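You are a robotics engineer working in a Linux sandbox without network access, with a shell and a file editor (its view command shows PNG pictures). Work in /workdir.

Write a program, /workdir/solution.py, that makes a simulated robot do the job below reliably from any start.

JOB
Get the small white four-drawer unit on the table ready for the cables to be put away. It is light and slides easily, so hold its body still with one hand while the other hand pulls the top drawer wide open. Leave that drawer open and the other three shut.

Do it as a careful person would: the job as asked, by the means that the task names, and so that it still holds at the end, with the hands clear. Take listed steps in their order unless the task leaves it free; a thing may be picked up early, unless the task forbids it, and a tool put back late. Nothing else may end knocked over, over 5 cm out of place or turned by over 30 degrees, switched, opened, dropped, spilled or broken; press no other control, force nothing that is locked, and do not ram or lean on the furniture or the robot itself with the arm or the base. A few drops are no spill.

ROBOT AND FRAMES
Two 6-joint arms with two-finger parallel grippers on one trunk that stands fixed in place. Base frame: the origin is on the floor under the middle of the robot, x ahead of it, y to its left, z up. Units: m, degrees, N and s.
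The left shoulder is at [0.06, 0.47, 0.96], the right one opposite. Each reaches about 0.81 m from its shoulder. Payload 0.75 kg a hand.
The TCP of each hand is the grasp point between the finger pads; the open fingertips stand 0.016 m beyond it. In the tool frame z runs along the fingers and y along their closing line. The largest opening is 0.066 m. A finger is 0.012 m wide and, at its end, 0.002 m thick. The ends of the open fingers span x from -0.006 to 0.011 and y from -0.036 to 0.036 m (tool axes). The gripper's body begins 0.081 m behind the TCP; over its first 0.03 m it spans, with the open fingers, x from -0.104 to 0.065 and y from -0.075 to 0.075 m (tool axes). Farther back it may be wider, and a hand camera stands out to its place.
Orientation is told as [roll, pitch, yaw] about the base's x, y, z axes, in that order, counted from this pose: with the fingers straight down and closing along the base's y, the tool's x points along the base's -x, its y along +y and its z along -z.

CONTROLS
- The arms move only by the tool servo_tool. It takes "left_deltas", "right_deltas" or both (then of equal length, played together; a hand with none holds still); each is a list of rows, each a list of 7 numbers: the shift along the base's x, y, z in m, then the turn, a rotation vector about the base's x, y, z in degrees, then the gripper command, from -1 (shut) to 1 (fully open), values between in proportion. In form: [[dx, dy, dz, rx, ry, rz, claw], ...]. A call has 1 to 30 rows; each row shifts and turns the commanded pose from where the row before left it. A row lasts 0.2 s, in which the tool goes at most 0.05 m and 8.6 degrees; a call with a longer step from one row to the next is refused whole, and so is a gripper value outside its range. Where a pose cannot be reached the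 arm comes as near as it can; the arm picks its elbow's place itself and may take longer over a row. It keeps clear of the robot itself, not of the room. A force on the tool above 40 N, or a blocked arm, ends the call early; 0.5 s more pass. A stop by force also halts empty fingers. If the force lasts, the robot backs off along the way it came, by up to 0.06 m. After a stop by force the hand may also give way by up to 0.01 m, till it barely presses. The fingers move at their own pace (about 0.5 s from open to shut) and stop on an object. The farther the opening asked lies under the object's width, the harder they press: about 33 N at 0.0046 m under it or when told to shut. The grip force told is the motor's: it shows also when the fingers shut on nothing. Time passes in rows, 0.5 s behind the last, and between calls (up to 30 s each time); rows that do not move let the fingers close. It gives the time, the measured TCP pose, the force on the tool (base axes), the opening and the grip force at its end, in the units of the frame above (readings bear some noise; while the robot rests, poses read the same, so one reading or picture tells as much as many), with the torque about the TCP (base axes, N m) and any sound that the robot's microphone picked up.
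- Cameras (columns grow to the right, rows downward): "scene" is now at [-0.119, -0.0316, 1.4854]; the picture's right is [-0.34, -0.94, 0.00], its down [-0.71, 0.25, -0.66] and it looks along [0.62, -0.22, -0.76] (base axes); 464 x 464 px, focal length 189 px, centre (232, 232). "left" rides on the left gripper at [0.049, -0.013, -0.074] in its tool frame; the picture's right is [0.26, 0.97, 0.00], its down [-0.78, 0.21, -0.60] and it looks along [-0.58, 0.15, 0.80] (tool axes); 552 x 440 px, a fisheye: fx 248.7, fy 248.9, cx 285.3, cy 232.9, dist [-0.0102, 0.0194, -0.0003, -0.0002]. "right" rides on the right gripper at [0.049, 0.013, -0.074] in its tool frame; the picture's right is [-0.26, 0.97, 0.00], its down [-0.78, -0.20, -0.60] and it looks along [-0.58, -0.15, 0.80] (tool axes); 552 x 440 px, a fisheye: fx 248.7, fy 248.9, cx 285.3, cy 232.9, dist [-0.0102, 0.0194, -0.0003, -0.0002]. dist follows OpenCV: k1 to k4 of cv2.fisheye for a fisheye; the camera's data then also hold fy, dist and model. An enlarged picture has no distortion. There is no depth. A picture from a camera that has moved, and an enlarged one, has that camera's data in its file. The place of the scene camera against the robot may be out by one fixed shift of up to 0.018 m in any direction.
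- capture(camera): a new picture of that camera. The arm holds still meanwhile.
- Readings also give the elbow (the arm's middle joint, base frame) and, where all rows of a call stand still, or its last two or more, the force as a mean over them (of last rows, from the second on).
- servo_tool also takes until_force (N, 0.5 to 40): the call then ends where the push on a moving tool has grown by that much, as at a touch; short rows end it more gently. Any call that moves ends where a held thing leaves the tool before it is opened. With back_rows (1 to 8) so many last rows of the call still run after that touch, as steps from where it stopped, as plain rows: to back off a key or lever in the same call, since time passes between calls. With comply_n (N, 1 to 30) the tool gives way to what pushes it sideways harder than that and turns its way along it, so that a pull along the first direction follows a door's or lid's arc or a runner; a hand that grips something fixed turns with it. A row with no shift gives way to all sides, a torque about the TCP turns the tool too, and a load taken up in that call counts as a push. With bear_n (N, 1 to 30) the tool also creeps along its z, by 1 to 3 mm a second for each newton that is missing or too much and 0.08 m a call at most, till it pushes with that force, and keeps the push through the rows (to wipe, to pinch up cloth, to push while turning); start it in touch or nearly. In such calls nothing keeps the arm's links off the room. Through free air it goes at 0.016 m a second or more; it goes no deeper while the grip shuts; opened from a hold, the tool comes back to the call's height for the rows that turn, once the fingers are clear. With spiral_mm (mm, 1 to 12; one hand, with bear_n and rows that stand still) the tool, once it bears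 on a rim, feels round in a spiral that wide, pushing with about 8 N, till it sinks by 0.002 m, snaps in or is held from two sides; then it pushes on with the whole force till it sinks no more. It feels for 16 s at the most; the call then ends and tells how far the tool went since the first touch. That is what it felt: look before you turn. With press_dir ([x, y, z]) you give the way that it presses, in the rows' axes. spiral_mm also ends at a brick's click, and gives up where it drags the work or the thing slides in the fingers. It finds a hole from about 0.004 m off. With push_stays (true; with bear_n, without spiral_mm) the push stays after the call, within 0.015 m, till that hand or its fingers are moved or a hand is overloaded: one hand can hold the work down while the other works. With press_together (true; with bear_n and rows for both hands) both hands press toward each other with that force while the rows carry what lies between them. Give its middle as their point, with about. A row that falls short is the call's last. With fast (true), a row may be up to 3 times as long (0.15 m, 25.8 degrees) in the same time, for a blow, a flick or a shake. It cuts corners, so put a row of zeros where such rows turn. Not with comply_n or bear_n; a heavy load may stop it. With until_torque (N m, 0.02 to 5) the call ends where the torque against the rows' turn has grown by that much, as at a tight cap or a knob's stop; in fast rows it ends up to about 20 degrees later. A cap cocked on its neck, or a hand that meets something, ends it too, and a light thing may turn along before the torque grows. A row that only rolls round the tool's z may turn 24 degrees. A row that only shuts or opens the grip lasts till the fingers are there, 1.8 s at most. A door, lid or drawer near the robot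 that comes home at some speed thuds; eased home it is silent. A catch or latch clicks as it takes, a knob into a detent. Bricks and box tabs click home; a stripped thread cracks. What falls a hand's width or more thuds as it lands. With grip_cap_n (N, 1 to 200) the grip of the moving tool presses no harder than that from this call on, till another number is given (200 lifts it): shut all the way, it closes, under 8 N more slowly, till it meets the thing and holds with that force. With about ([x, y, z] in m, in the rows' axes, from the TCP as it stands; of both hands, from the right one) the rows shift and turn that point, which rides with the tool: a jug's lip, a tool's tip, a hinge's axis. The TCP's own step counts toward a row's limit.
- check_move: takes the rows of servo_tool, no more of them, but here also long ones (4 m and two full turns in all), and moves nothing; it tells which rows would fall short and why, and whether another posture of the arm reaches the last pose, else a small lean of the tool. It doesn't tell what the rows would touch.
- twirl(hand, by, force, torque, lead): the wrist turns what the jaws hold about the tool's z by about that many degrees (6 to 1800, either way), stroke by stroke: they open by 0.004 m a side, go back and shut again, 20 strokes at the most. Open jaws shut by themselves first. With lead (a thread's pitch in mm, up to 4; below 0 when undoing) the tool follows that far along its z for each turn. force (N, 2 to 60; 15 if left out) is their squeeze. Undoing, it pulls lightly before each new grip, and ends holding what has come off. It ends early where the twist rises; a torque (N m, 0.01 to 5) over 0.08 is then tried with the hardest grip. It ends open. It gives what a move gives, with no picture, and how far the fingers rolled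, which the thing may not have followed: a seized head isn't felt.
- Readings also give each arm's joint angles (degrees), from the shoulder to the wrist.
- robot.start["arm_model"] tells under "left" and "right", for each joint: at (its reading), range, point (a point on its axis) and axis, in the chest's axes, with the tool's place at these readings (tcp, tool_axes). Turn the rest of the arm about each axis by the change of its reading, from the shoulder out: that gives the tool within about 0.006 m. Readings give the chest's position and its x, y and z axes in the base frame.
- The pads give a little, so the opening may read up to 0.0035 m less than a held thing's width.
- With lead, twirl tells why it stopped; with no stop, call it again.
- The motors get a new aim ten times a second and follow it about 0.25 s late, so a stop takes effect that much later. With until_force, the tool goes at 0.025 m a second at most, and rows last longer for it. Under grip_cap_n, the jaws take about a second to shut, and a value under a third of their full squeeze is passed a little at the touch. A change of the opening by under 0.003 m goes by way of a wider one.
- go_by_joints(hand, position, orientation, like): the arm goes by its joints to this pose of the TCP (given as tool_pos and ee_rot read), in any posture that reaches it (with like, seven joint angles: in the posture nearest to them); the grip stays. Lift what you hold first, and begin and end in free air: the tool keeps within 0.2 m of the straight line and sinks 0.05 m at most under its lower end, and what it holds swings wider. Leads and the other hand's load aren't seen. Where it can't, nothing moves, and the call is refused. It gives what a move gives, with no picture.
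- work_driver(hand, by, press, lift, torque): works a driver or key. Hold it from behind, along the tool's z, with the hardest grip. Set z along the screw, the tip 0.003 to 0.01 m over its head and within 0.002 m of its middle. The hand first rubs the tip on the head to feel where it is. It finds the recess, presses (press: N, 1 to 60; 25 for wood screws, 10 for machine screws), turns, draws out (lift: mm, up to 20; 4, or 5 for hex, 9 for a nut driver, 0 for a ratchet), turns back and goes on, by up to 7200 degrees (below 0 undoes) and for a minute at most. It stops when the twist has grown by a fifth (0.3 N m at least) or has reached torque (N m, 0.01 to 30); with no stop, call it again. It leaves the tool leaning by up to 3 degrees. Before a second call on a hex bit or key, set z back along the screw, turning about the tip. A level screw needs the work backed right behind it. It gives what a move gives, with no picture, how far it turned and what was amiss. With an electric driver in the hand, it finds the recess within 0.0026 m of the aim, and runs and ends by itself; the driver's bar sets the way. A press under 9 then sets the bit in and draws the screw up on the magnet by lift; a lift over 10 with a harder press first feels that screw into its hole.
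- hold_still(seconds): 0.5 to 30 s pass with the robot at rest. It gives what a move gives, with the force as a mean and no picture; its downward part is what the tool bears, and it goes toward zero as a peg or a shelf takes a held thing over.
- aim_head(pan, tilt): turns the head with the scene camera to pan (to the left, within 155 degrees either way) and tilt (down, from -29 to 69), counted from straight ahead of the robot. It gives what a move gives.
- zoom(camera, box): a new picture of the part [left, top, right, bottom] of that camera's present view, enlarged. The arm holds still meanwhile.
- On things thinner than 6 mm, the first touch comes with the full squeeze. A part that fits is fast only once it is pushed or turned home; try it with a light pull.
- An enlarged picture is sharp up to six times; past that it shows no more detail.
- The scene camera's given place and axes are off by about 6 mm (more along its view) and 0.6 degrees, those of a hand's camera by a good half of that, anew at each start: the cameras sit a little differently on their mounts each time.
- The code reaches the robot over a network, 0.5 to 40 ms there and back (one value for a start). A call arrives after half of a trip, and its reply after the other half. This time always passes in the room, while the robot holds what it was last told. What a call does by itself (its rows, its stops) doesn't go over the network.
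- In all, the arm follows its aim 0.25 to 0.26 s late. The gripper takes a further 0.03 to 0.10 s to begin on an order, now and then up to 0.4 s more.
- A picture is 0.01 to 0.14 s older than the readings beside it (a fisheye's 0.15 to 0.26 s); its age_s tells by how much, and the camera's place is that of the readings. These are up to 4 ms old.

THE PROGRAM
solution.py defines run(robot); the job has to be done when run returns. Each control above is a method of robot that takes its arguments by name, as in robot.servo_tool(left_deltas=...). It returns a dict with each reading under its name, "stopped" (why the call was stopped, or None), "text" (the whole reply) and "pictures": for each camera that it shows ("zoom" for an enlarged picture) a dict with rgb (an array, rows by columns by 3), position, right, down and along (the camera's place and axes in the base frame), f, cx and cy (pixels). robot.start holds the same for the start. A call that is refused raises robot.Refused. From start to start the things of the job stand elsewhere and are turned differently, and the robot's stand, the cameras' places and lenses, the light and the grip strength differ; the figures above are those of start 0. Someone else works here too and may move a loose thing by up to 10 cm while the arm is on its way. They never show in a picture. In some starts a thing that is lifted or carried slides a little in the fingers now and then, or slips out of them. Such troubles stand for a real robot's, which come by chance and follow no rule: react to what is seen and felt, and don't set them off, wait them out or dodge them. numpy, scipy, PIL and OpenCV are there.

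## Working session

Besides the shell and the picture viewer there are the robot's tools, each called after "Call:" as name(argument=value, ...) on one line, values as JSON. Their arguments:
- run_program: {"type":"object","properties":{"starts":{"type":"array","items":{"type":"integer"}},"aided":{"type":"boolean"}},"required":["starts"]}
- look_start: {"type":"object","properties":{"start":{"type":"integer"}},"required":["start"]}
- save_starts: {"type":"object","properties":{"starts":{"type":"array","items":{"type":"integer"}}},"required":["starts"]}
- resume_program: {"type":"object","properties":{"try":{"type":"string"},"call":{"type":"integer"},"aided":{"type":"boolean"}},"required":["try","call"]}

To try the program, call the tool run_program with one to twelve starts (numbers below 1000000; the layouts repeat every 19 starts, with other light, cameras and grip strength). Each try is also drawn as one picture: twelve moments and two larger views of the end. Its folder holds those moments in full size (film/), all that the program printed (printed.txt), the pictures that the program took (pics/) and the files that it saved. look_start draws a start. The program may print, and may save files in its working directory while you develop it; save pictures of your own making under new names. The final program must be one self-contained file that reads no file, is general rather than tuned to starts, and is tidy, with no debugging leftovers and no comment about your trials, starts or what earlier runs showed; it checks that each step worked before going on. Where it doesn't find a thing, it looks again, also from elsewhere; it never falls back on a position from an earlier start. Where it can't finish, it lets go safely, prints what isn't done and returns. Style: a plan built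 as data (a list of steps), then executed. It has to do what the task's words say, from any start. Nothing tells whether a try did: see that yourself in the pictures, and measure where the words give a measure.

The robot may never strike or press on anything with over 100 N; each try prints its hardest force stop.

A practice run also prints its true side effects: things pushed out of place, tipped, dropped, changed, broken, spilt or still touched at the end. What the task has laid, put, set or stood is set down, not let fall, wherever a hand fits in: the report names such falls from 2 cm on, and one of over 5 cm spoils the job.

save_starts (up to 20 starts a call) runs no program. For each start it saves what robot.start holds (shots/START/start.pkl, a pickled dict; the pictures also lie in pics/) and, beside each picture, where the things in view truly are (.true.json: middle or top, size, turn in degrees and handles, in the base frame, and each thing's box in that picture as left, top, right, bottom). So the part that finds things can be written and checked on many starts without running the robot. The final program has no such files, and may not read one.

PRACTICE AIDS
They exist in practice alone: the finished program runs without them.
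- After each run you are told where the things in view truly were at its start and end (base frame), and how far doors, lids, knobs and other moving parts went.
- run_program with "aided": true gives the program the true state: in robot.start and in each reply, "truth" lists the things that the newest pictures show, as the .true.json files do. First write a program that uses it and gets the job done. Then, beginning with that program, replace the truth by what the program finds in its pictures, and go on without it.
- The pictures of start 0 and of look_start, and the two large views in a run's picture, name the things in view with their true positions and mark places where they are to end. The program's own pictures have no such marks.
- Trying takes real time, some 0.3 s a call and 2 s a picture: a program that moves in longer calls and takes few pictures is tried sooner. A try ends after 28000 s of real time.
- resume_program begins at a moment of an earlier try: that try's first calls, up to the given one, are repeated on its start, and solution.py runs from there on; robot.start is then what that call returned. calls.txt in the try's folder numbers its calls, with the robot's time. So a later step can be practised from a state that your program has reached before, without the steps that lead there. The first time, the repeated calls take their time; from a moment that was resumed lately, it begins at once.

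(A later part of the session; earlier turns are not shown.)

View /workdir/dev/ov0.png

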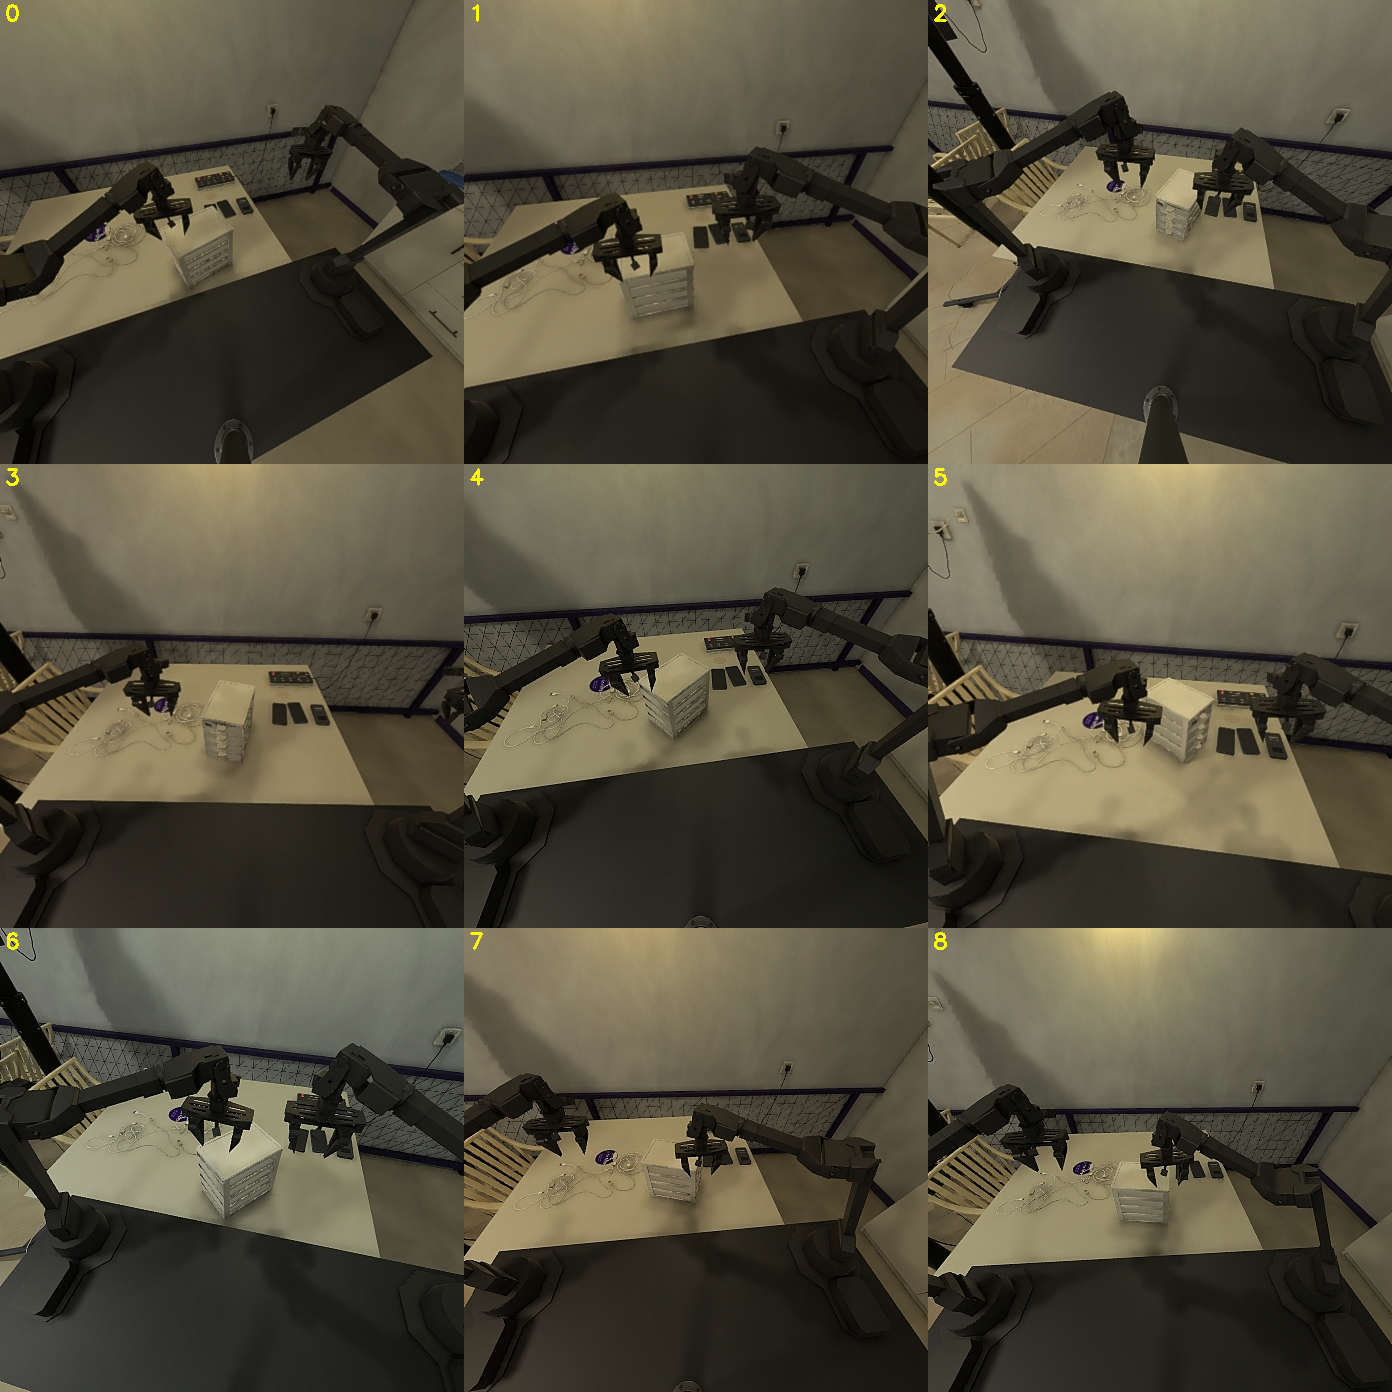

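View /workdir/dev/ov1.png

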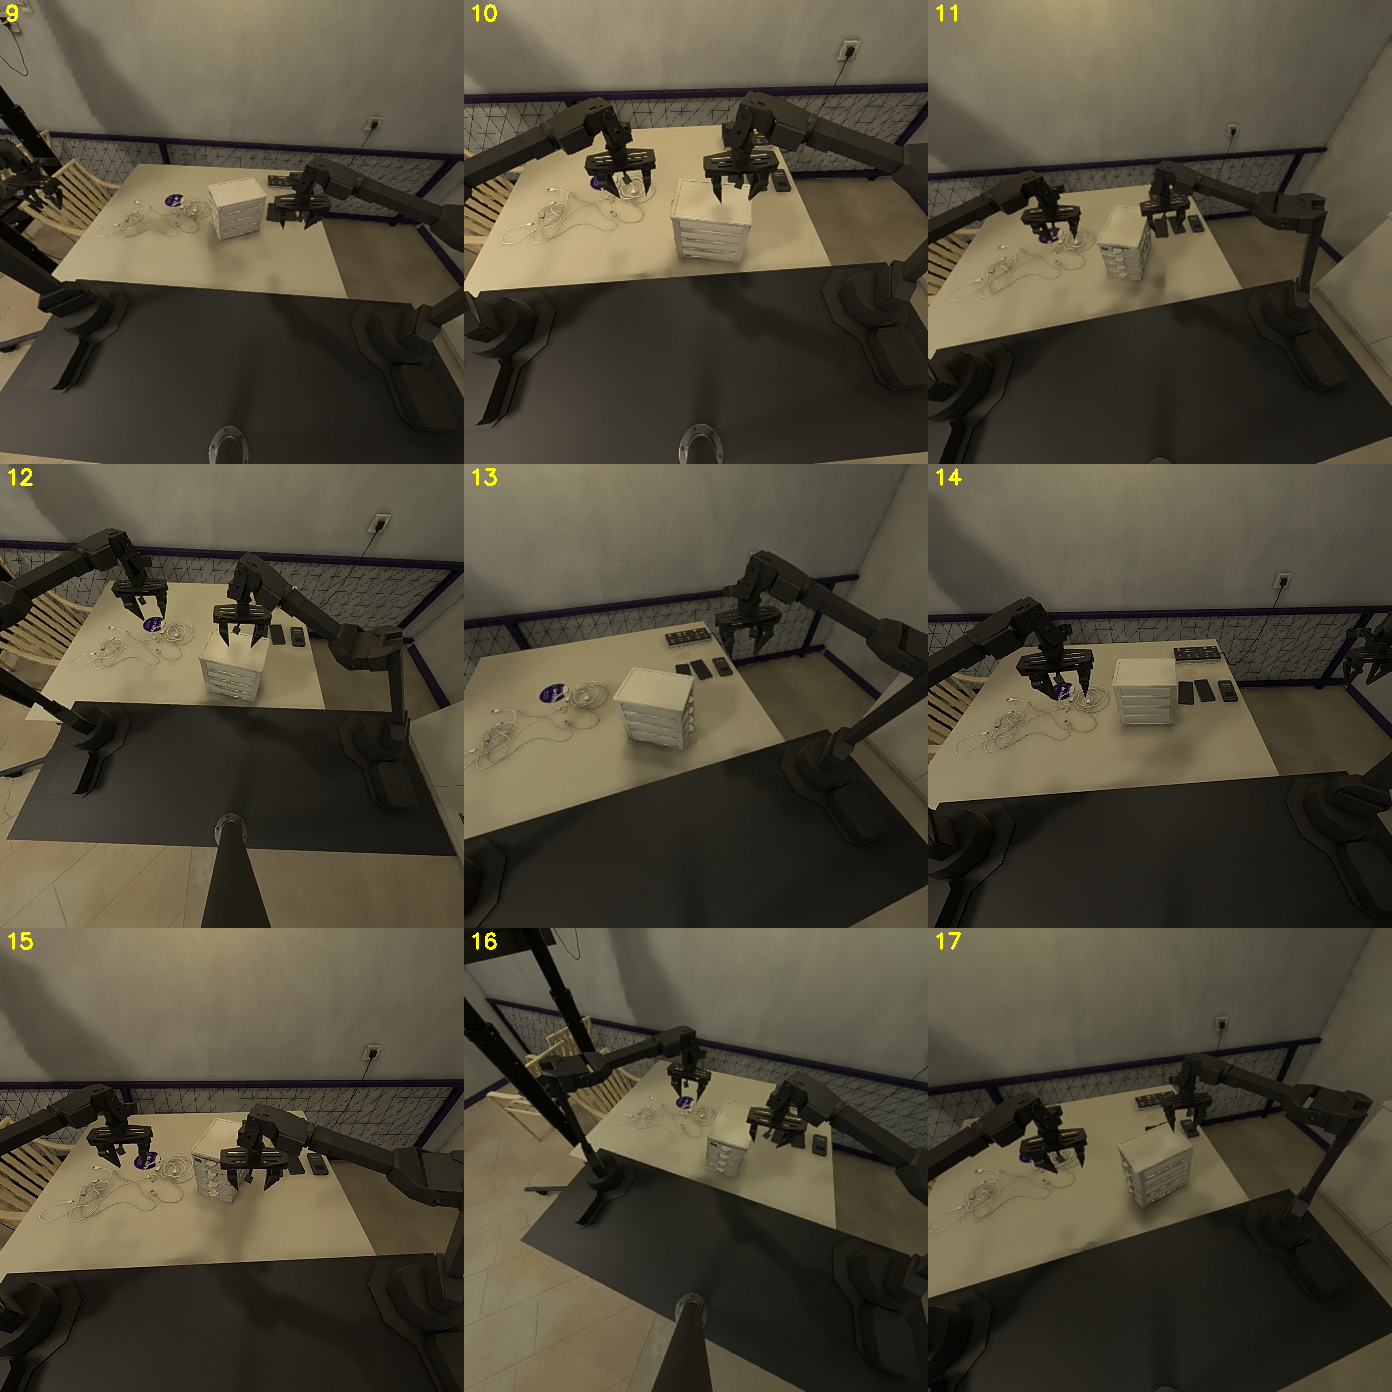

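```bash
cd /workdir; cat > solution.py <<'E'
import numpy as np
def proj(p,X):
    d=np.asarray(X)-p['position']
    return np.array([p['cx']+p['f']*(d@p['right'])/(d@p['along']),p['cy']+p['f']*(d@p['down'])/(d@p['along'])])
def run(robot):
    s=robot.start
    th={t['name']:t for t in s['truth']} if isinstance(s['truth'],list) else s['truth']
    print(s['truth'])
    u=th['mini drawer unit']
    p=s['pictures']['scene']
    c=proj(p,u['centre'])
    r=robot.zoom(camera='scene',box=[int(c[0]-50),int(c[1]-50),int(c[0]+50),int(c[1]+50)])
    print(r['text'])
    print({k:v for k,v in r['pictures']['zoom'].items() if k!='rgb'}, r['pictures']['zoom']['rgb'].shape)
    c=proj(p,th['top mini drawer']['handles'][0])
    r=robot.zoom(camera='scene',box=[int(c[0]-35),int(c[1]-35),int(c[0]+35),int(c[1]+35)])
    r=robot.zoom(camera='scene',box=[int(c[0]-20),int(c[1]-20),int(c[0]+20),int(c[1]+20)])
    r=robot.servo_tool(left_deltas=[[0,0,0.01,0,0,0,1]])
    print(r['text']); print(r.keys(), r['pictures'].keys())
    r=robot.check_move(left_deltas=[[0,0,0.1,0,0,0,1],[0.7,0,0,0,0,0,1]])
    print(r)
E
```

```text
(no output)
```

Call:
run_program(starts=[3], aided=true)

```text
start 3: the program ran to its end; ended at 1 s after 5 calls; force stops 0; side effects: none; picture: runs/003_start3/film.png
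truly, at the start (base frame, m): mini drawer unit middle [0.491, 0.012, 0.864], turned -104.0 degrees; top mini drawer middle [0.473, 0.017, 0.927], slid to 0.0 (shut 0.0, open 0.15); second mini drawer middle [0.473, 0.017, 0.874], slid to 0.0 (shut 0.0, open 0.15); third mini drawer middle [0.473, 0.017, 0.822], slid to 0.0 (shut 0.0, open 0.15); beige cable usb-a plug middle [0.503, 0.288, 0.754], turned 132.0 degrees; bottom mini drawer middle [0.473, 0.017, 0.769], slid to 0.0 (shut 0.0, open 0.15); beige cable usb-c plug middle [0.577, 0.303, 0.753], turned -104.0 degrees; beige cable middle [0.594, 0.216, 0.753]; grey cable middle [0.489, 0.429, 0.753]; ivory cable middle [0.552, 0.398, 0.752]; thick white cable usb-a plug middle [0.619, 0.219, 0.754], turned -88.0 degrees; ivory cable usb-a plug middle [0.639, 0.298, 0.754], turned -106.0 degrees; thick white cable middle [0.654, 0.234, 0.754]
truly, at the end (base frame, m): mini drawer unit middle [0.491, 0.012, 0.864], turned -104.0 degrees; top mini drawer middle [0.473, 0.017, 0.927], slid to 0.0 (shut 0.0, open 0.15); second mini drawer middle [0.473, 0.017, 0.874], slid to 0.0 (shut 0.0, open 0.15); third mini drawer middle [0.473, 0.017, 0.822], slid to 0.0 (shut 0.0, open 0.15); beige cable usb-a plug middle [0.503, 0.288, 0.754], turned 132.0 degrees; bottom mini drawer middle [0.473, 0.017, 0.769], slid to 0.0 (shut 0.0, open 0.15); beige cable usb-c plug middle [0.577, 0.303, 0.753], turned -104.0 degrees; beige cable middle [0.594, 0.216, 0.753]; grey cable middle [0.489, 0.429, 0.753]; ivory cable middle [0.552, 0.398, 0.752]; thick white cable usb-a plug middle [0.619, 0.219, 0.754], turned -88.0 degrees; ivory cable usb-a plug middle [0.639, 0.298, 0.754], turned -106.0 degrees; thick white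 cable middle [0.654, 0.234, 0.754]
truly, parts that move: top mini drawer slides from 0 (shut) to 150 (open) mm: 0 at the start, 0 to 0 on the way, 0 at the end; second mini drawer slides from 0 (shut) to 150 (open) mm: 0 at the start, 0 to 0 on the way, 0 at the end; third mini drawer slides from 0 (shut) to 150 (open) mm: 0 at the start, 0 to 0 on the way, 0 at the end; bottom mini drawer slides from 0 (shut) to 150 (open) mm: 0 at the start, 0 to 0 on the way, 0 at the end
0 degrees; no clear posture reaches the last pose from here)', 'left hand would fall short': 'row 2 (row 2: joint 5 at its end (1 is at the shoulder); short by 0.615 m and 0.0 degrees; no clear posture reaches the last pose from here)', 'truth': [{'name': 'mini drawer unit', 'centre': [0.491, 0.012, 0.864], 'size': [0.156, 0.224, 0.229], 'yaw': -104.0, 'tilt': 0, 'foot_top_z': [0.75, 0.979]}, {'name': 'top mini drawer', 'centre': [0.473, 0.017, 0.927], 'handles': [[0.374, 0.043, 0.944]], 'moves': 'slides', 'axis': [-0.97, 0.25, 0.0], 'now': 0.0, 'shut_open': [0.0, 0.15]}, {'name': 'second mini drawer', 'centre': [0.473, 0.017, 0.874], 'handles': [[0.374, 0.043, 0.892]], 'moves': 'slides', 'axis': [-0.97, 0.25, 0.0], 'now': 0.0, 'shut_open': [0.0, 0.15]}, {'name': 'third mini drawer', 'centre': [0.473, 0.017, 0.822], 'handles': [[0.374, 0.043, 0.839]], 'moves': 'slides', 'axis': [-0.97, 0.25, 0.0], 'now': 0.0, 'shut_open': [0.0, 0.15]}, {'name': 'beige cable usb-a plug', 'centre': [0.503, 0.288, 0.754], 'size': [0.016, 0.008, 0.036], 'yaw': 132.0, 'tilt': 90, 'foot_top_z': [0.75, 0.758]}, {'name': 'bottom mini drawer', 'centre': [0.473, 0.017, 0.769], 'handles': [[0.374, 0.043, 0.787]], 'moves': 'slides', 'axis': [-0.97, 0.25, 0.0], 'now': 0.0, 'shut_open': [0.0, 0.15]}, {'name': 'beige cable usb-c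 plug', 'centre': [0.577, 0.303, 0.753], 'size': [0.011, 0.006, 0.029], 'yaw': -104.0, 'tilt': 90, 'foot_top_z': [0.75, 0.756]}, {'name': 'beige cable', 'centre': [0.594, 0.216, 0.753], 'corners': [[0.681, 0.256, 0.753], [0.49, 0.276, 0.754], [0.459, 0.188, 0.752], [0.656, 0.134, 0.752]], 'top_z': 0.759}, {'name': 'grey cable', 'centre': [0.489, 0.429, 0.753], 'corners': [[0.56, 0.375, 0.754], [0.551, 0.566, 0.754], [0.412, 0.536, 0.753], [0.435, 0.273, 0.752]], 'top_z': 0.757}, {'name': 'ivory cable', 'centre': [0.552, 0.398, 0.752], 'corners': [[0.695, 0.225, 0.752], [0.545, 0.594, 0.752], [0.389, 0.557, 0.752], [0.624, 0.179, 0.752]], 'top_z': 0.758}, {'name': 'thick white cable usb-a plug', 'centre': [0.619, 0.219, 0.754], 'size': [0.016, 0.008, 0.036], 'yaw': -88.0, 'tilt': 90, 'foot_top_z': [0.75, 0.758]}, {'name': 'ivory cable usb-a plug', 'centre': [0.639, 0.298, 0.754], 'size': [0.016, 0.008, 0.036], 'yaw': -106.0, 'tilt': 90, 'foot_top_z': [0.75, 0.758]}, {'name': 'thick white cable', 'centre': [0.654, 0.234, 0.754], 'corners': [[0.722, 0.176, 0.752], [0.666, 0.347, 0.752], [0.606, 0.341, 0.753], [0.629, 0.154, 0.752]], 'top_z': 0.762}], 'pictures': {}}
```

```bash
cd /workdir; ls -R runs/003_start3; cut -c1-400 runs/003_start3/printed.txt; cat runs/003_start3/calls.txt
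```

```text
runs/003_start3:
calls.txt
film
film.png
pics
printed.txt
solution.py

runs/003_start3/film:
00_0s.png
01_0s.png
02_0s.png
03_0s.png
04_0s.png
05_0s.png
06_1s.png
07_1s.png
08_1s.png
09_1s.png
10_1s.png
11_1s.png

runs/003_start3/pics:
000_left.json
000_left.png
000_right.json
000_right.png
000_scene.json
000_scene.png
001_zoom.json
001_zoom.png
002_zoom.json
002_zoom.png
003_zoom.json
003_zoom.png
[{'name': 'mini drawer unit', 'centre': [0.491, 0.012, 0.864], 'size': [0.156, 0.224, 0.229], 'yaw': -104.0, 'tilt': 0, 'foot_top_z': [0.75, 0.979]}, {'name': 'top mini drawer', 'centre': [0.473, 0.017, 0.927], 'handles': [[0.374, 0.043, 0.944]], 'moves': 'slides', 'axis': [-0.97, 0.25, 0.0], 'now': 0.0, 'shut_open': [0.0, 0.15]}, {'name': 'second mini drawer', 'centre': [0.473, 0.017, 0.874], 'ha
4.64 times; it has an f, cx and cy of its own
{'position': array([-1.0410e-01,  1.0000e-03,  1.5002e+00]), 'right': array([ 0.0096, -1.    ,  0.    ]), 'down': array([-0.6483, -0.0062, -0.7614]), 'along': array([ 0.7613,  0.0073, -0.6483]), 'f': 976.7, 'cx': 241.3, 'cy': 125.3, 'age_s': 0.05} (464, 464, 3)
clock: 0.8
left_tool_pos: [0.3508, 0.2272, 1.0564]
left_ee_rot: [0.8, 0.6, 0.0]
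left_force: [-5.9, 5.6, -7.9]
left_ft_torque: [-0.21, -0.31, -0.04]
left_grip_width: 0.066
left_finger_force: 0.2
left_joint angles: [39.9, 4.3, 0.0, 85.4, -0.2, 91.3, 39.9]
left_elbow: [0.1228, 0.4198, 1.2564]
right_tool_pos: [0.3515, -0.6875, 1.0353]
right_ee_rot: [1.3, 1.6, -0.1]
right_force: [3.6, -2.2, 2.9]
right_ft_torque: [0.01, 0.23, -0.03]
right_grip_width: 0.066
right_finger_force: 0.1
right_joint angles: [-36.7, 2.4, 0.0, 91.9, 0.1, 87.8, -36.7]
right_elbow: [0.1214, -0.5129, 1.2526]
left joints allow a turn about the tool's z of: [210.0, -130.0]
chest position: [-0.0, 0.0001, 0.96]
chest axes: [[1.0, 0.0, 0.0], [0.0, 1.0, 0.0], [0.0, 0.0, 1.0]]
head pan, tilt: [0.6, 40.4]
dict_keys(['stopped', 'text', 'clock', 'left_tool_pos', 'left_ee_rot', 'left_force', 'left_ft_torque', 'left_grip_width', 'left_finger_force', 'left_joint angles', 'left_elbow', 'right_tool_pos', 'right_ee_rot', 'right_force', 'right_ft_torque', 'right_grip_width', 'right_finger_force', 'right_joint angles', 'right_elbow', "left joints allow a turn about the tool's z of", 'chest position', 'chest 
{'stopped': None, 'text': 'left hand would fall short: row 2 (row 2: joint 5 at its end (1 is at the shoulder); short by 0.615 m and 0.0 degrees; no clear posture reaches the last pose from here)', 'left hand would fall short': 'row 2 (row 2: joint 5 at its end (1 is at the shoulder); short by 0.615 m and 0.0 degrees; no clear posture reaches the last pose from here)', 'truth': [{'name': 'mini dra
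1 0.1 s zoom
2 0.1 s zoom
3 0.1 s zoom
4 0.8 s servo_tool
5 0.8 s check_move
```

View /workdir/runs/003_start3/film.png

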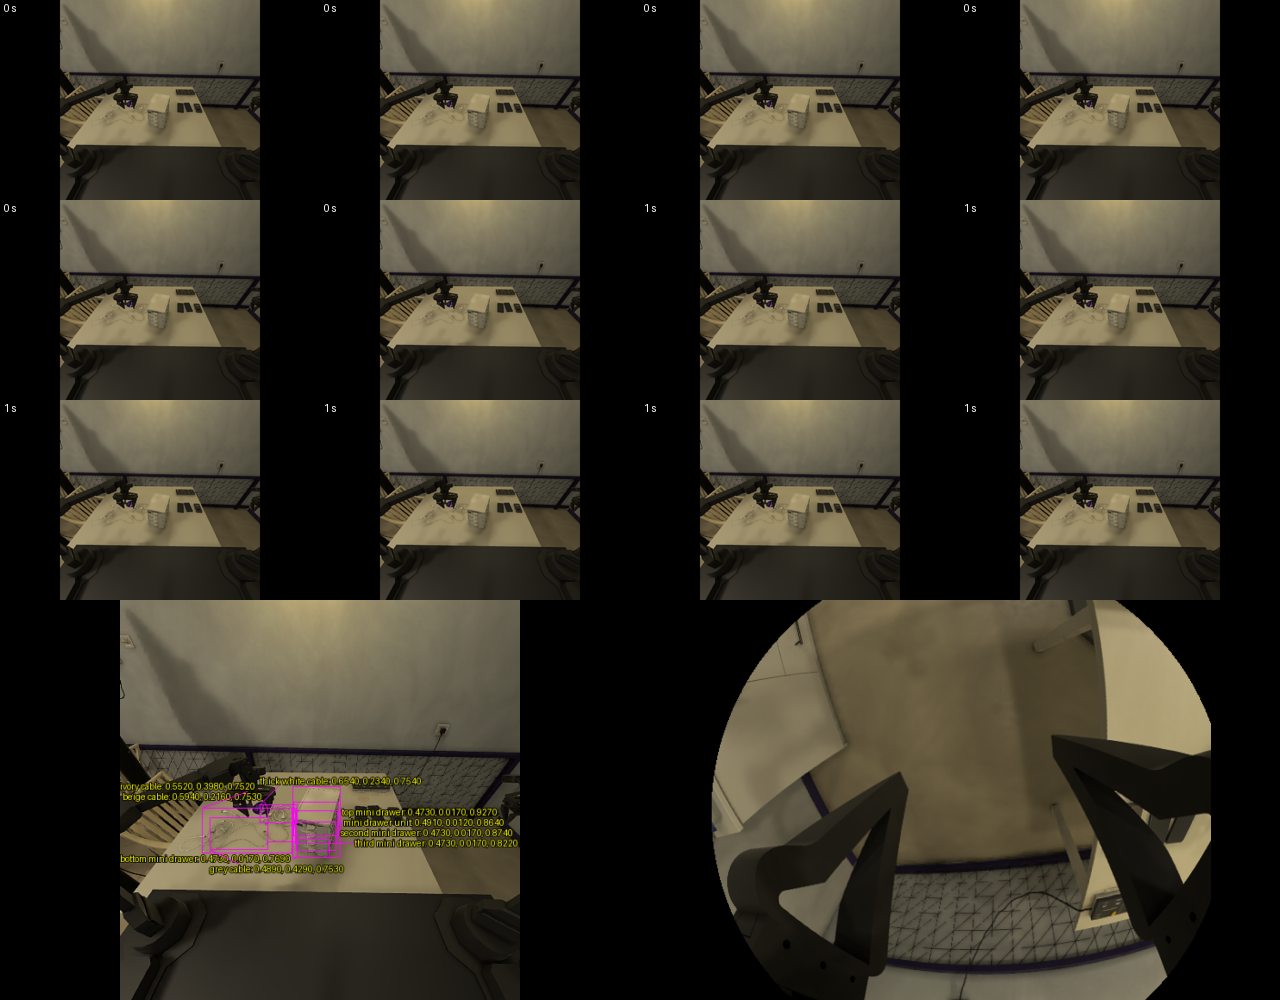

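```bash
cd /workdir; cat > dev/mont.py <<'E'
import sys,cv2,numpy as np
# mont.py out cols scale files...
out,cols,sc=sys.argv[1],int(sys.argv[2]),float(sys.argv[3])
ims=[cv2.imread(f) for f in sys.argv[4:]]
ims=[cv2.resize(i,None,fx=sc,fy=sc,interpolation=cv2.INTER_CUBIC if sc>1 else cv2.INTER_AREA) for i in ims]
H=max(i.shape[0] for i in ims);W=max(i.shape[1] for i in ims)
rows=(len(ims)+cols-1)//cols
M=np.zeros((rows*H,cols*W,3),np.uint8)
for k,(i,f) in enumerate(zip(ims,sys.argv[4:])):
    i=np.clip(i.astype(float)*1.35,0,255).astype(np.uint8)
    cv2.putText(i,'/'.join(f.replace('pics/','').replace('.png','').split('/')[-2:]),(3,12),0,0.4,(0,255,255),1)
    M[k//cols*H:k//cols*H+i.shape[0],k%cols*W:k%cols*W+i.shape[1]]=i
cv2.imwrite(out,M)
E
python3 dev/mont.py dev/m.png 2 1.6 runs/003_start3/pics/00[12]_zoom.png
```

```text
(no output)
```

View /workdir/dev/m.png

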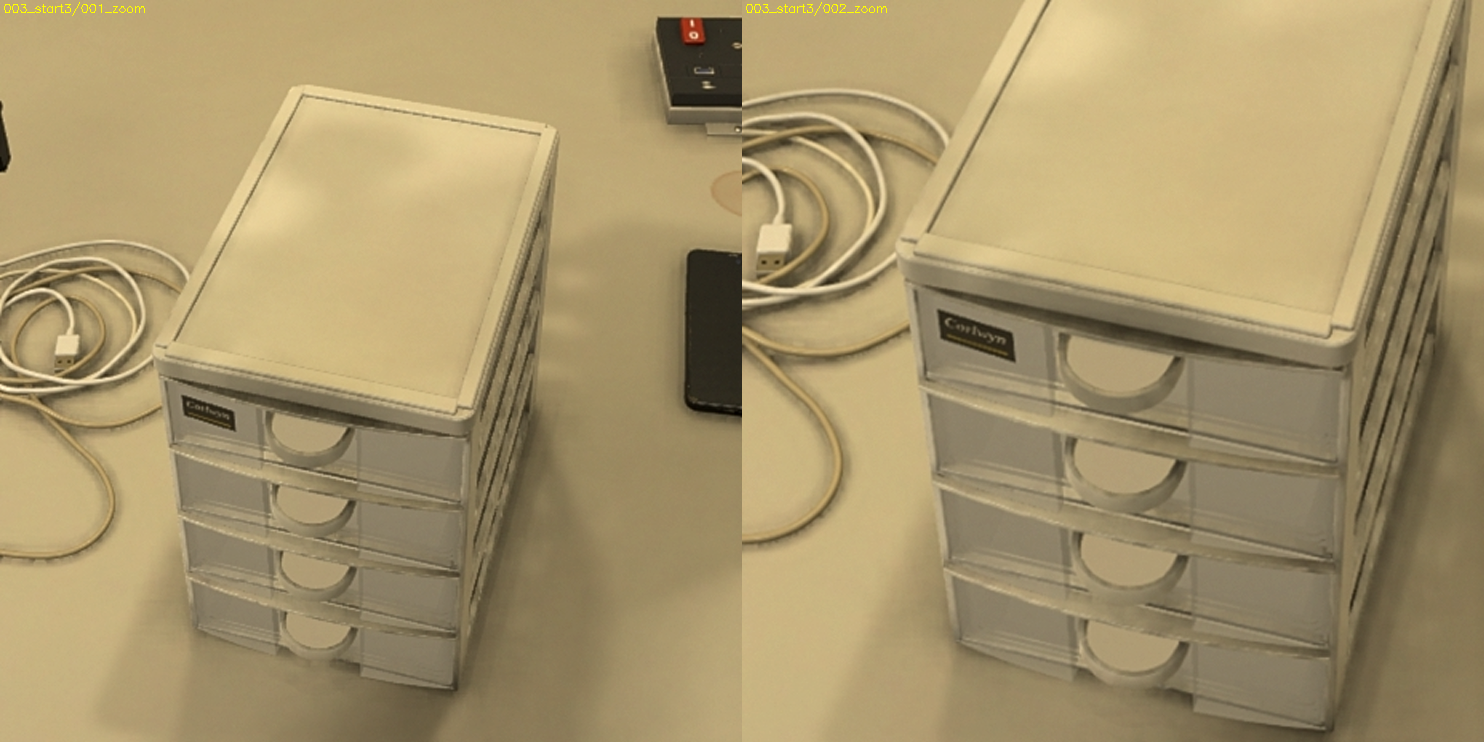

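```bash
cd /workdir; cat > dev/kin.py <<'E'
import numpy as np
from scipy.spatial.transform import Rotation as Rot
DOWN=np.diag([-1.,1.,-1.])
def rot_of(rpy): return Rot.from_euler('xyz',rpy,degrees=True).as_matrix()@DOWN
def rpy_of(R): return Rot.from_matrix(R@DOWN).as_euler('xyz',degrees=True)
def unit(v):
    v=np.asarray(v,float); return v/np.linalg.norm(v)
def frame(z,y):
    z=unit(z); y=np.asarray(y,float); y=unit(y-(y@z)*z)
    return np.column_stack([np.cross(y,z),y,z])
def turn(axis,deg): return Rot.from_rotvec(unit(axis)*np.radians(deg)).as_matrix()
class Kin:
    def __init__(s,start,hand):
        m=start['arm_model'][hand]
        s.at=np.array(m['at']); s.rng=np.array(m['range'])
        C=np.array(start['chest axes']).T; c=np.array(start['chest position'])
        s.pt=np.array(m['point'])@C.T+c; s.ax=np.array(m['axis'])@C.T
        s.tcp=C@np.array(m['tcp'])+c; s.R=C@np.array(m['tool_axes']).T
    def fk(s,q):
        R=np.eye(3); t=np.zeros(3); pts=[]; axs=[]
        for i in range(7):
            pts.append(R@s.pt[i]+t); axs.append(R@s.ax[i])
            if i==2: continue
            Q=turn(s.ax[i],q[i]-s.at[i])
            t=t+R@(s.pt[i]-Q@s.pt[i]); R=R@Q
        return R@s.tcp+t,R@s.R,np.array(pts),np.array(axs)
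    def ik(s,p,R,q0,it=60):
        q=np.array(q0,float)
        for _ in range(it):
            a,B,pts,axs=s.fk(q)
            e=np.r_[p-a,0.3*Rot.from_matrix(R@B.T).as_rotvec()]
            if np.linalg.norm(e)<2e-4: break
            J=np.vstack([np.cross(axs,a-pts).T,0.3*axs.T])
            dq=np.degrees(J.T@np.linalg.solve(J@J.T+1e-4*np.eye(6),e))
            q=np.clip(q+dq*min(1,25/np.abs(dq).max()),s.rng[:,0],s.rng[:,1])
        return q,np.linalg.norm(e)
E
cat > dev/t1.py <<'E'
import sys,pickle; sys.path.insert(0,'dev')
from kin import *
np.set_printoptions(precision=3,suppress=True)
d=pickle.load(open('shots/3/start.pkl','rb'))
for h in ['left','right']:
    k=Kin(d,h)
    print(k.fk(np.zeros(7)))
    print(k.rng)
E
python3 dev/t1.py
```

```text
(array([0.12, 0.47, 1.76]), array([[ 1.   ,  0.001, -0.001],
       [-0.001,  1.   ,  0.   ],
       [ 0.001, -0.   ,  1.   ]]), array([[0.06 , 0.47 , 0.912],
       [0.06 , 0.47 , 0.96 ],
       [0.06 , 0.47 , 0.96 ],
       [0.12 , 0.47 , 1.26 ],
       [0.12 , 0.47 , 1.46 ],
       [0.12 , 0.47 , 1.56 ],
       [0.12 , 0.47 , 1.665]]), array([[ 0.,  0., -1.],
       [ 0.,  1.,  0.],
       [ 0.,  0.,  0.],
       [ 0.,  1., -0.],
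       [-0.,  0., -1.],
       [ 0.,  1., -0.],
       [-0., -0., -1.]]))
[[-175.  175.]
 [-104.   70.]
 [   0.    0.]
 [   2.  178.]
 [-175.  175.]
 [-105.  126.]
 [-175.  175.]]
(array([ 0.12, -0.47,  1.76]), array([[ 1.   , -0.001, -0.001],
       [ 0.001,  1.   ,  0.   ],
       [ 0.001,  0.   ,  1.   ]]), array([[ 0.06 , -0.47 ,  0.912],
       [ 0.06 , -0.47 ,  0.96 ],
       [ 0.06 , -0.47 ,  0.96 ],
       [ 0.12 , -0.47 ,  1.26 ],
       [ 0.12 , -0.47 ,  1.46 ],
       [ 0.12 , -0.47 ,  1.56 ],
       [ 0.12 , -0.47 ,  1.665]]), array([[ 0.,  0.,  1.],
       [-0.,  1.,  0.],
       [ 0.,  0.,  0.],
       [-0.,  1.,  0.],
       [ 0., -0.,  1.],
       [-0.,  1.,  0.],
       [ 0.,  0.,  1.]]))
[[-175.  175.]
 [-104.   70.]
 [   0.    0.]
 [   2.  178.]
 [-175.  175.]
 [-105.  126.]
 [-175.  175.]]
```

```bash
cd /workdir; cat > dev/mv.py <<'E'
np.set_printoptions(precision=4,suppress=True,linewidth=200)
class Bot:
    def __init__(s,robot):
        s.r=robot; s.now=robot.start; s.claw={'left':1,'right':1}
    def pose(s,h): return np.array(s.now[h+'_tool_pos']),rot_of(s.now[h+'_ee_rot'])
    def rows(s,d,rv,claw,step=0.03,ang=6):
        n=int(max(1,np.ceil(np.linalg.norm(d)/step),np.ceil(np.linalg.norm(rv)/ang)))
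        return [[*map(float,d/n),*map(float,rv/n),claw]]*n
    def move(s,h,p,R,claw=None,step=0.03,**kw):
        if claw is not None: s.claw[h]=claw
        a,B=s.pose(h)
        rows=s.rows(np.array(p)-a,np.degrees(Rot.from_matrix(R@B.T).as_rotvec()),s.claw[h],step)
        for i in range(0,len(rows),30):
            s.now=s.r.servo_tool(**{h+'_deltas':rows[i:i+30]},**kw)
            if s.now['stopped']: break
        a,B=s.pose(h)
        print(h,'to',np.array(p),'err',a-p,np.degrees(Rot.from_matrix(B@R.T).as_rotvec()).round(1),s.now['stopped'],s.now[h+'_force'],s.now[h+'_joint angles'],s.now[h+'_grip_width'])
E
cat dev/kin.py dev/mv.py > solution.py; cat >> solution.py <<'E'
def run(robot):
    b=Bot(robot)
    th={t['name']:t for t in robot.start['truth']}
    H=np.array(th['top mini drawer']['handles'][0]); y=np.radians(th['mini drawer unit']['yaw'])
    n=np.array([np.sin(y),-np.cos(y),0]); Z=np.array([0,0,1.]); t=np.cross(Z,n)
    h='right'
    b.move('left',[0.3,0.3,1.1],DOWN)
    b.move(h,[0.35,-0.3,1.1],DOWN)
    R=frame(-n,-Z if (np.cross(-Z,-n)[0]<0) else Z)
    print(R)
    b.move(h,H+0.12*n+0.03*Z,R)
    robot.capture(camera=h)
    b.move(h,H+0.07*n,R)
    robot.capture(camera=h); robot.capture(camera='scene')
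    b.move(h,H+0.04*n,R)
    robot.capture(camera=h)
    robot.zoom(camera=h,box=[170,100,400,330])
    b.move(h,H+0.04*n-0.02*Z,R)
    robot.zoom(camera=h,box=[170,100,400,330])
    b.move(h,H+0.04*n+0.04*Z,R)
    robot.zoom(camera=h,box=[120,100,400,380])
    b.move(h,H+0.07*n+0.0*Z,R)
    R2=turn(Z,-50)@R
    b.move(h,H-0.06*R2[:,2],R2)
    robot.capture(camera=h)
    robot.zoom(camera=h,box=[170,80,400,310])
    b.move(h,H-0.06*R2[:,2],R2,claw=-1)
    robot.capture(camera=h)
    b.move(h,H-0.06*R2[:,2],R2,claw=0)
    robot.capture(camera=h)
E
```

```text
(no output)
```

Call:
run_program(starts=[1], aided=true)

```text
start 1: the program ran to its end; ended at 16 s after 22 calls; force stops 0; side effects: none; picture: runs/004_start1/film.png
truly, at the start (base frame, m): mini drawer unit middle [0.409, 0.028, 0.864], turned 3.0 degrees; top mini drawer middle [0.41, 0.009, 0.927], slid to 0.0 (shut 0.0, open 0.15); second mini drawer middle [0.41, 0.009, 0.874], slid to 0.0 (shut 0.0, open 0.15); third mini drawer middle [0.41, 0.009, 0.822], slid to 0.0 (shut 0.0, open 0.15); bottom mini drawer middle [0.41, 0.009, 0.769], slid to 0.0 (shut 0.0, open 0.15)
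truly, at the end (base frame, m): mini drawer unit middle [0.409, 0.028, 0.864], turned 3.0 degrees; top mini drawer middle [0.41, 0.009, 0.927], slid to 0.0 (shut 0.0, open 0.15); second mini drawer middle [0.41, 0.009, 0.874], slid to 0.0 (shut 0.0, open 0.15); third mini drawer middle [0.41, 0.009, 0.822], slid to 0.0 (shut 0.0, open 0.15); bottom mini drawer middle [0.41, 0.009, 0.769], slid to 0.0 (shut 0.0, open 0.15); black phone middle [0.694, -0.18, 0.754], turned 82.0 degrees; blue phone middle [0.703, -0.27, 0.754], turned 94.0 degrees; power bank middle [0.687, -0.377, 0.757], turned 88.0 degrees
truly, parts that move: top mini drawer slides from 0 (shut) to 150 (open) mm: 0 at the start, 0 to 0 on the way, 0 at the end; second mini drawer slides from 0 (shut) to 150 (open) mm: 0 at the start, 0 to 0 on the way, 0 at the end; third mini drawer slides from 0 (shut) to 150 (open) mm: 0 at the start, 0 to 0 on the way, 0 at the end; bottom mini drawer slides from 0 (shut) to 150 (open) mm: 0 at the start, 0 to 0 on the way, 0 at the end
left to [0.3 0.3 1.1] err [ 0.0044 -0.0028  0.0009] [-0.   0.5  0.1] None [11.8, -10.6, 7.4] [35.1, -10.7, 0.0, 94.0, 0.3, 97.1, 35.2] 0.0659
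right to [ 0.35 -0.3   1.1 ] err [ 0.0037  0.003  -0.0019] [-0.2  0.8  0.1] None [13.0, 8.2, 8.3] [30.4, -2.6, 0.0, 85.8, 0.3, 97.6, 30.3] 0.0658
[[-0.9986  0.     -0.0523]
 [-0.0523  0.      0.9986]
 [ 0.      1.     -0.    ]]
right to [ 0.4213 -0.2128  0.974 ] err [-0.0084 -0.0059  0.002 ] [-0.1  0.9 -1.7] None [-10.0, -1.6, 4.0] [8.2, 23.6, 0.0, 117.9, 95.4, 85.7, -50.9] 0.0658
right to [ 0.4187 -0.1629  0.944 ] err [-0.0001 -0.0003  0.0006] [0.5 0.2 0.6] None [-12.0, -4.1, 5.6] [16.1, 31.6, 0.0, 111.8, 100.3, 83.0, -54.0] 0.0658
right to [ 0.4171 -0.1329  0.944 ] err [0.0009 0.001  0.0008] [ 0.2 -0.1 -0.2] None [-11.5, -5.6, 5.1] [20.6, 32.2, 0.0, 110.2, 104.4, 79.5, -54.0] 0.0658
right to [ 0.4171 -0.1329  0.924 ] err [ 0.0001  0.0009 -0.0011] [-0.2  0.3 -0.2] None [-10.9, -3.6, 5.4] [20.7, 35.3, 0.0, 110.1, 104.7, 79.8, -56.4] 0.0658
right to [ 0.4171 -0.1329  0.984 ] err [ 0.001   0.0015 -0.0145] [-0.3  1.   0. ] None [8.0, 3.2, -8.3] [20.7, 28.6, 0.0, 110.0, 103.3, 78.3, -49.0] 0.0658
right to [ 0.4187 -0.1629  0.944 ] err [0.0016 0.     0.0156] [ 0.6 -1.7  0. ] None [3.6, 2.6, 4.5] [16.2, 29.4, 0.0, 112.1, 100.7, 82.2, -54.0] 0.0658
right to [ 0.3711 -0.1339  0.944 ] err [ 0.006  -0.006  -0.0084] [-1.1  0.7  5.7] None [7.2, 6.8, -12.6] [44.1, 19.6, 0.0, 140.6, 175.1, 68.9, -88.7] 0.0658
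right to [ 0.3711 -0.1339  0.944 ] err [ 0.0057 -0.0058 -0.0082] [-1.2  0.6  5.6] None [5.7, 5.4, -6.9] [44.3, 19.6, 0.0, 140.6, 175.3, 69.0, -88.9] 0.0
right to [ 0.3711 -0.1339  0.944 ] err [ 0.0059 -0.0056 -0.0077] [-1.3  0.7  5.7] None [2.8, 5.9, -13.4] [44.2, 19.5, 0.0, 140.6, 175.2, 68.8, -88.9] 0.033
```

```bash
cd /workdir; ls runs/004_start1/pics/*.png; python3 dev/mont.py dev/m.png 3 1 $(ls runs/004_start1/pics/*.png | tail -n +4)
```

```text
runs/004_start1/pics/000_left.png
runs/004_start1/pics/000_right.png
runs/004_start1/pics/000_scene.png
runs/004_start1/pics/005_right.png
runs/004_start1/pics/007_right.png
runs/004_start1/pics/008_scene.png
runs/004_start1/pics/010_right.png
runs/004_start1/pics/011_zoom.png
runs/004_start1/pics/013_zoom.png
runs/004_start1/pics/015_zoom.png
runs/004_start1/pics/019_right.png
runs/004_start1/pics/020_zoom.png
runs/004_start1/pics/022_right.png
runs/004_start1/pics/024_right.png
```

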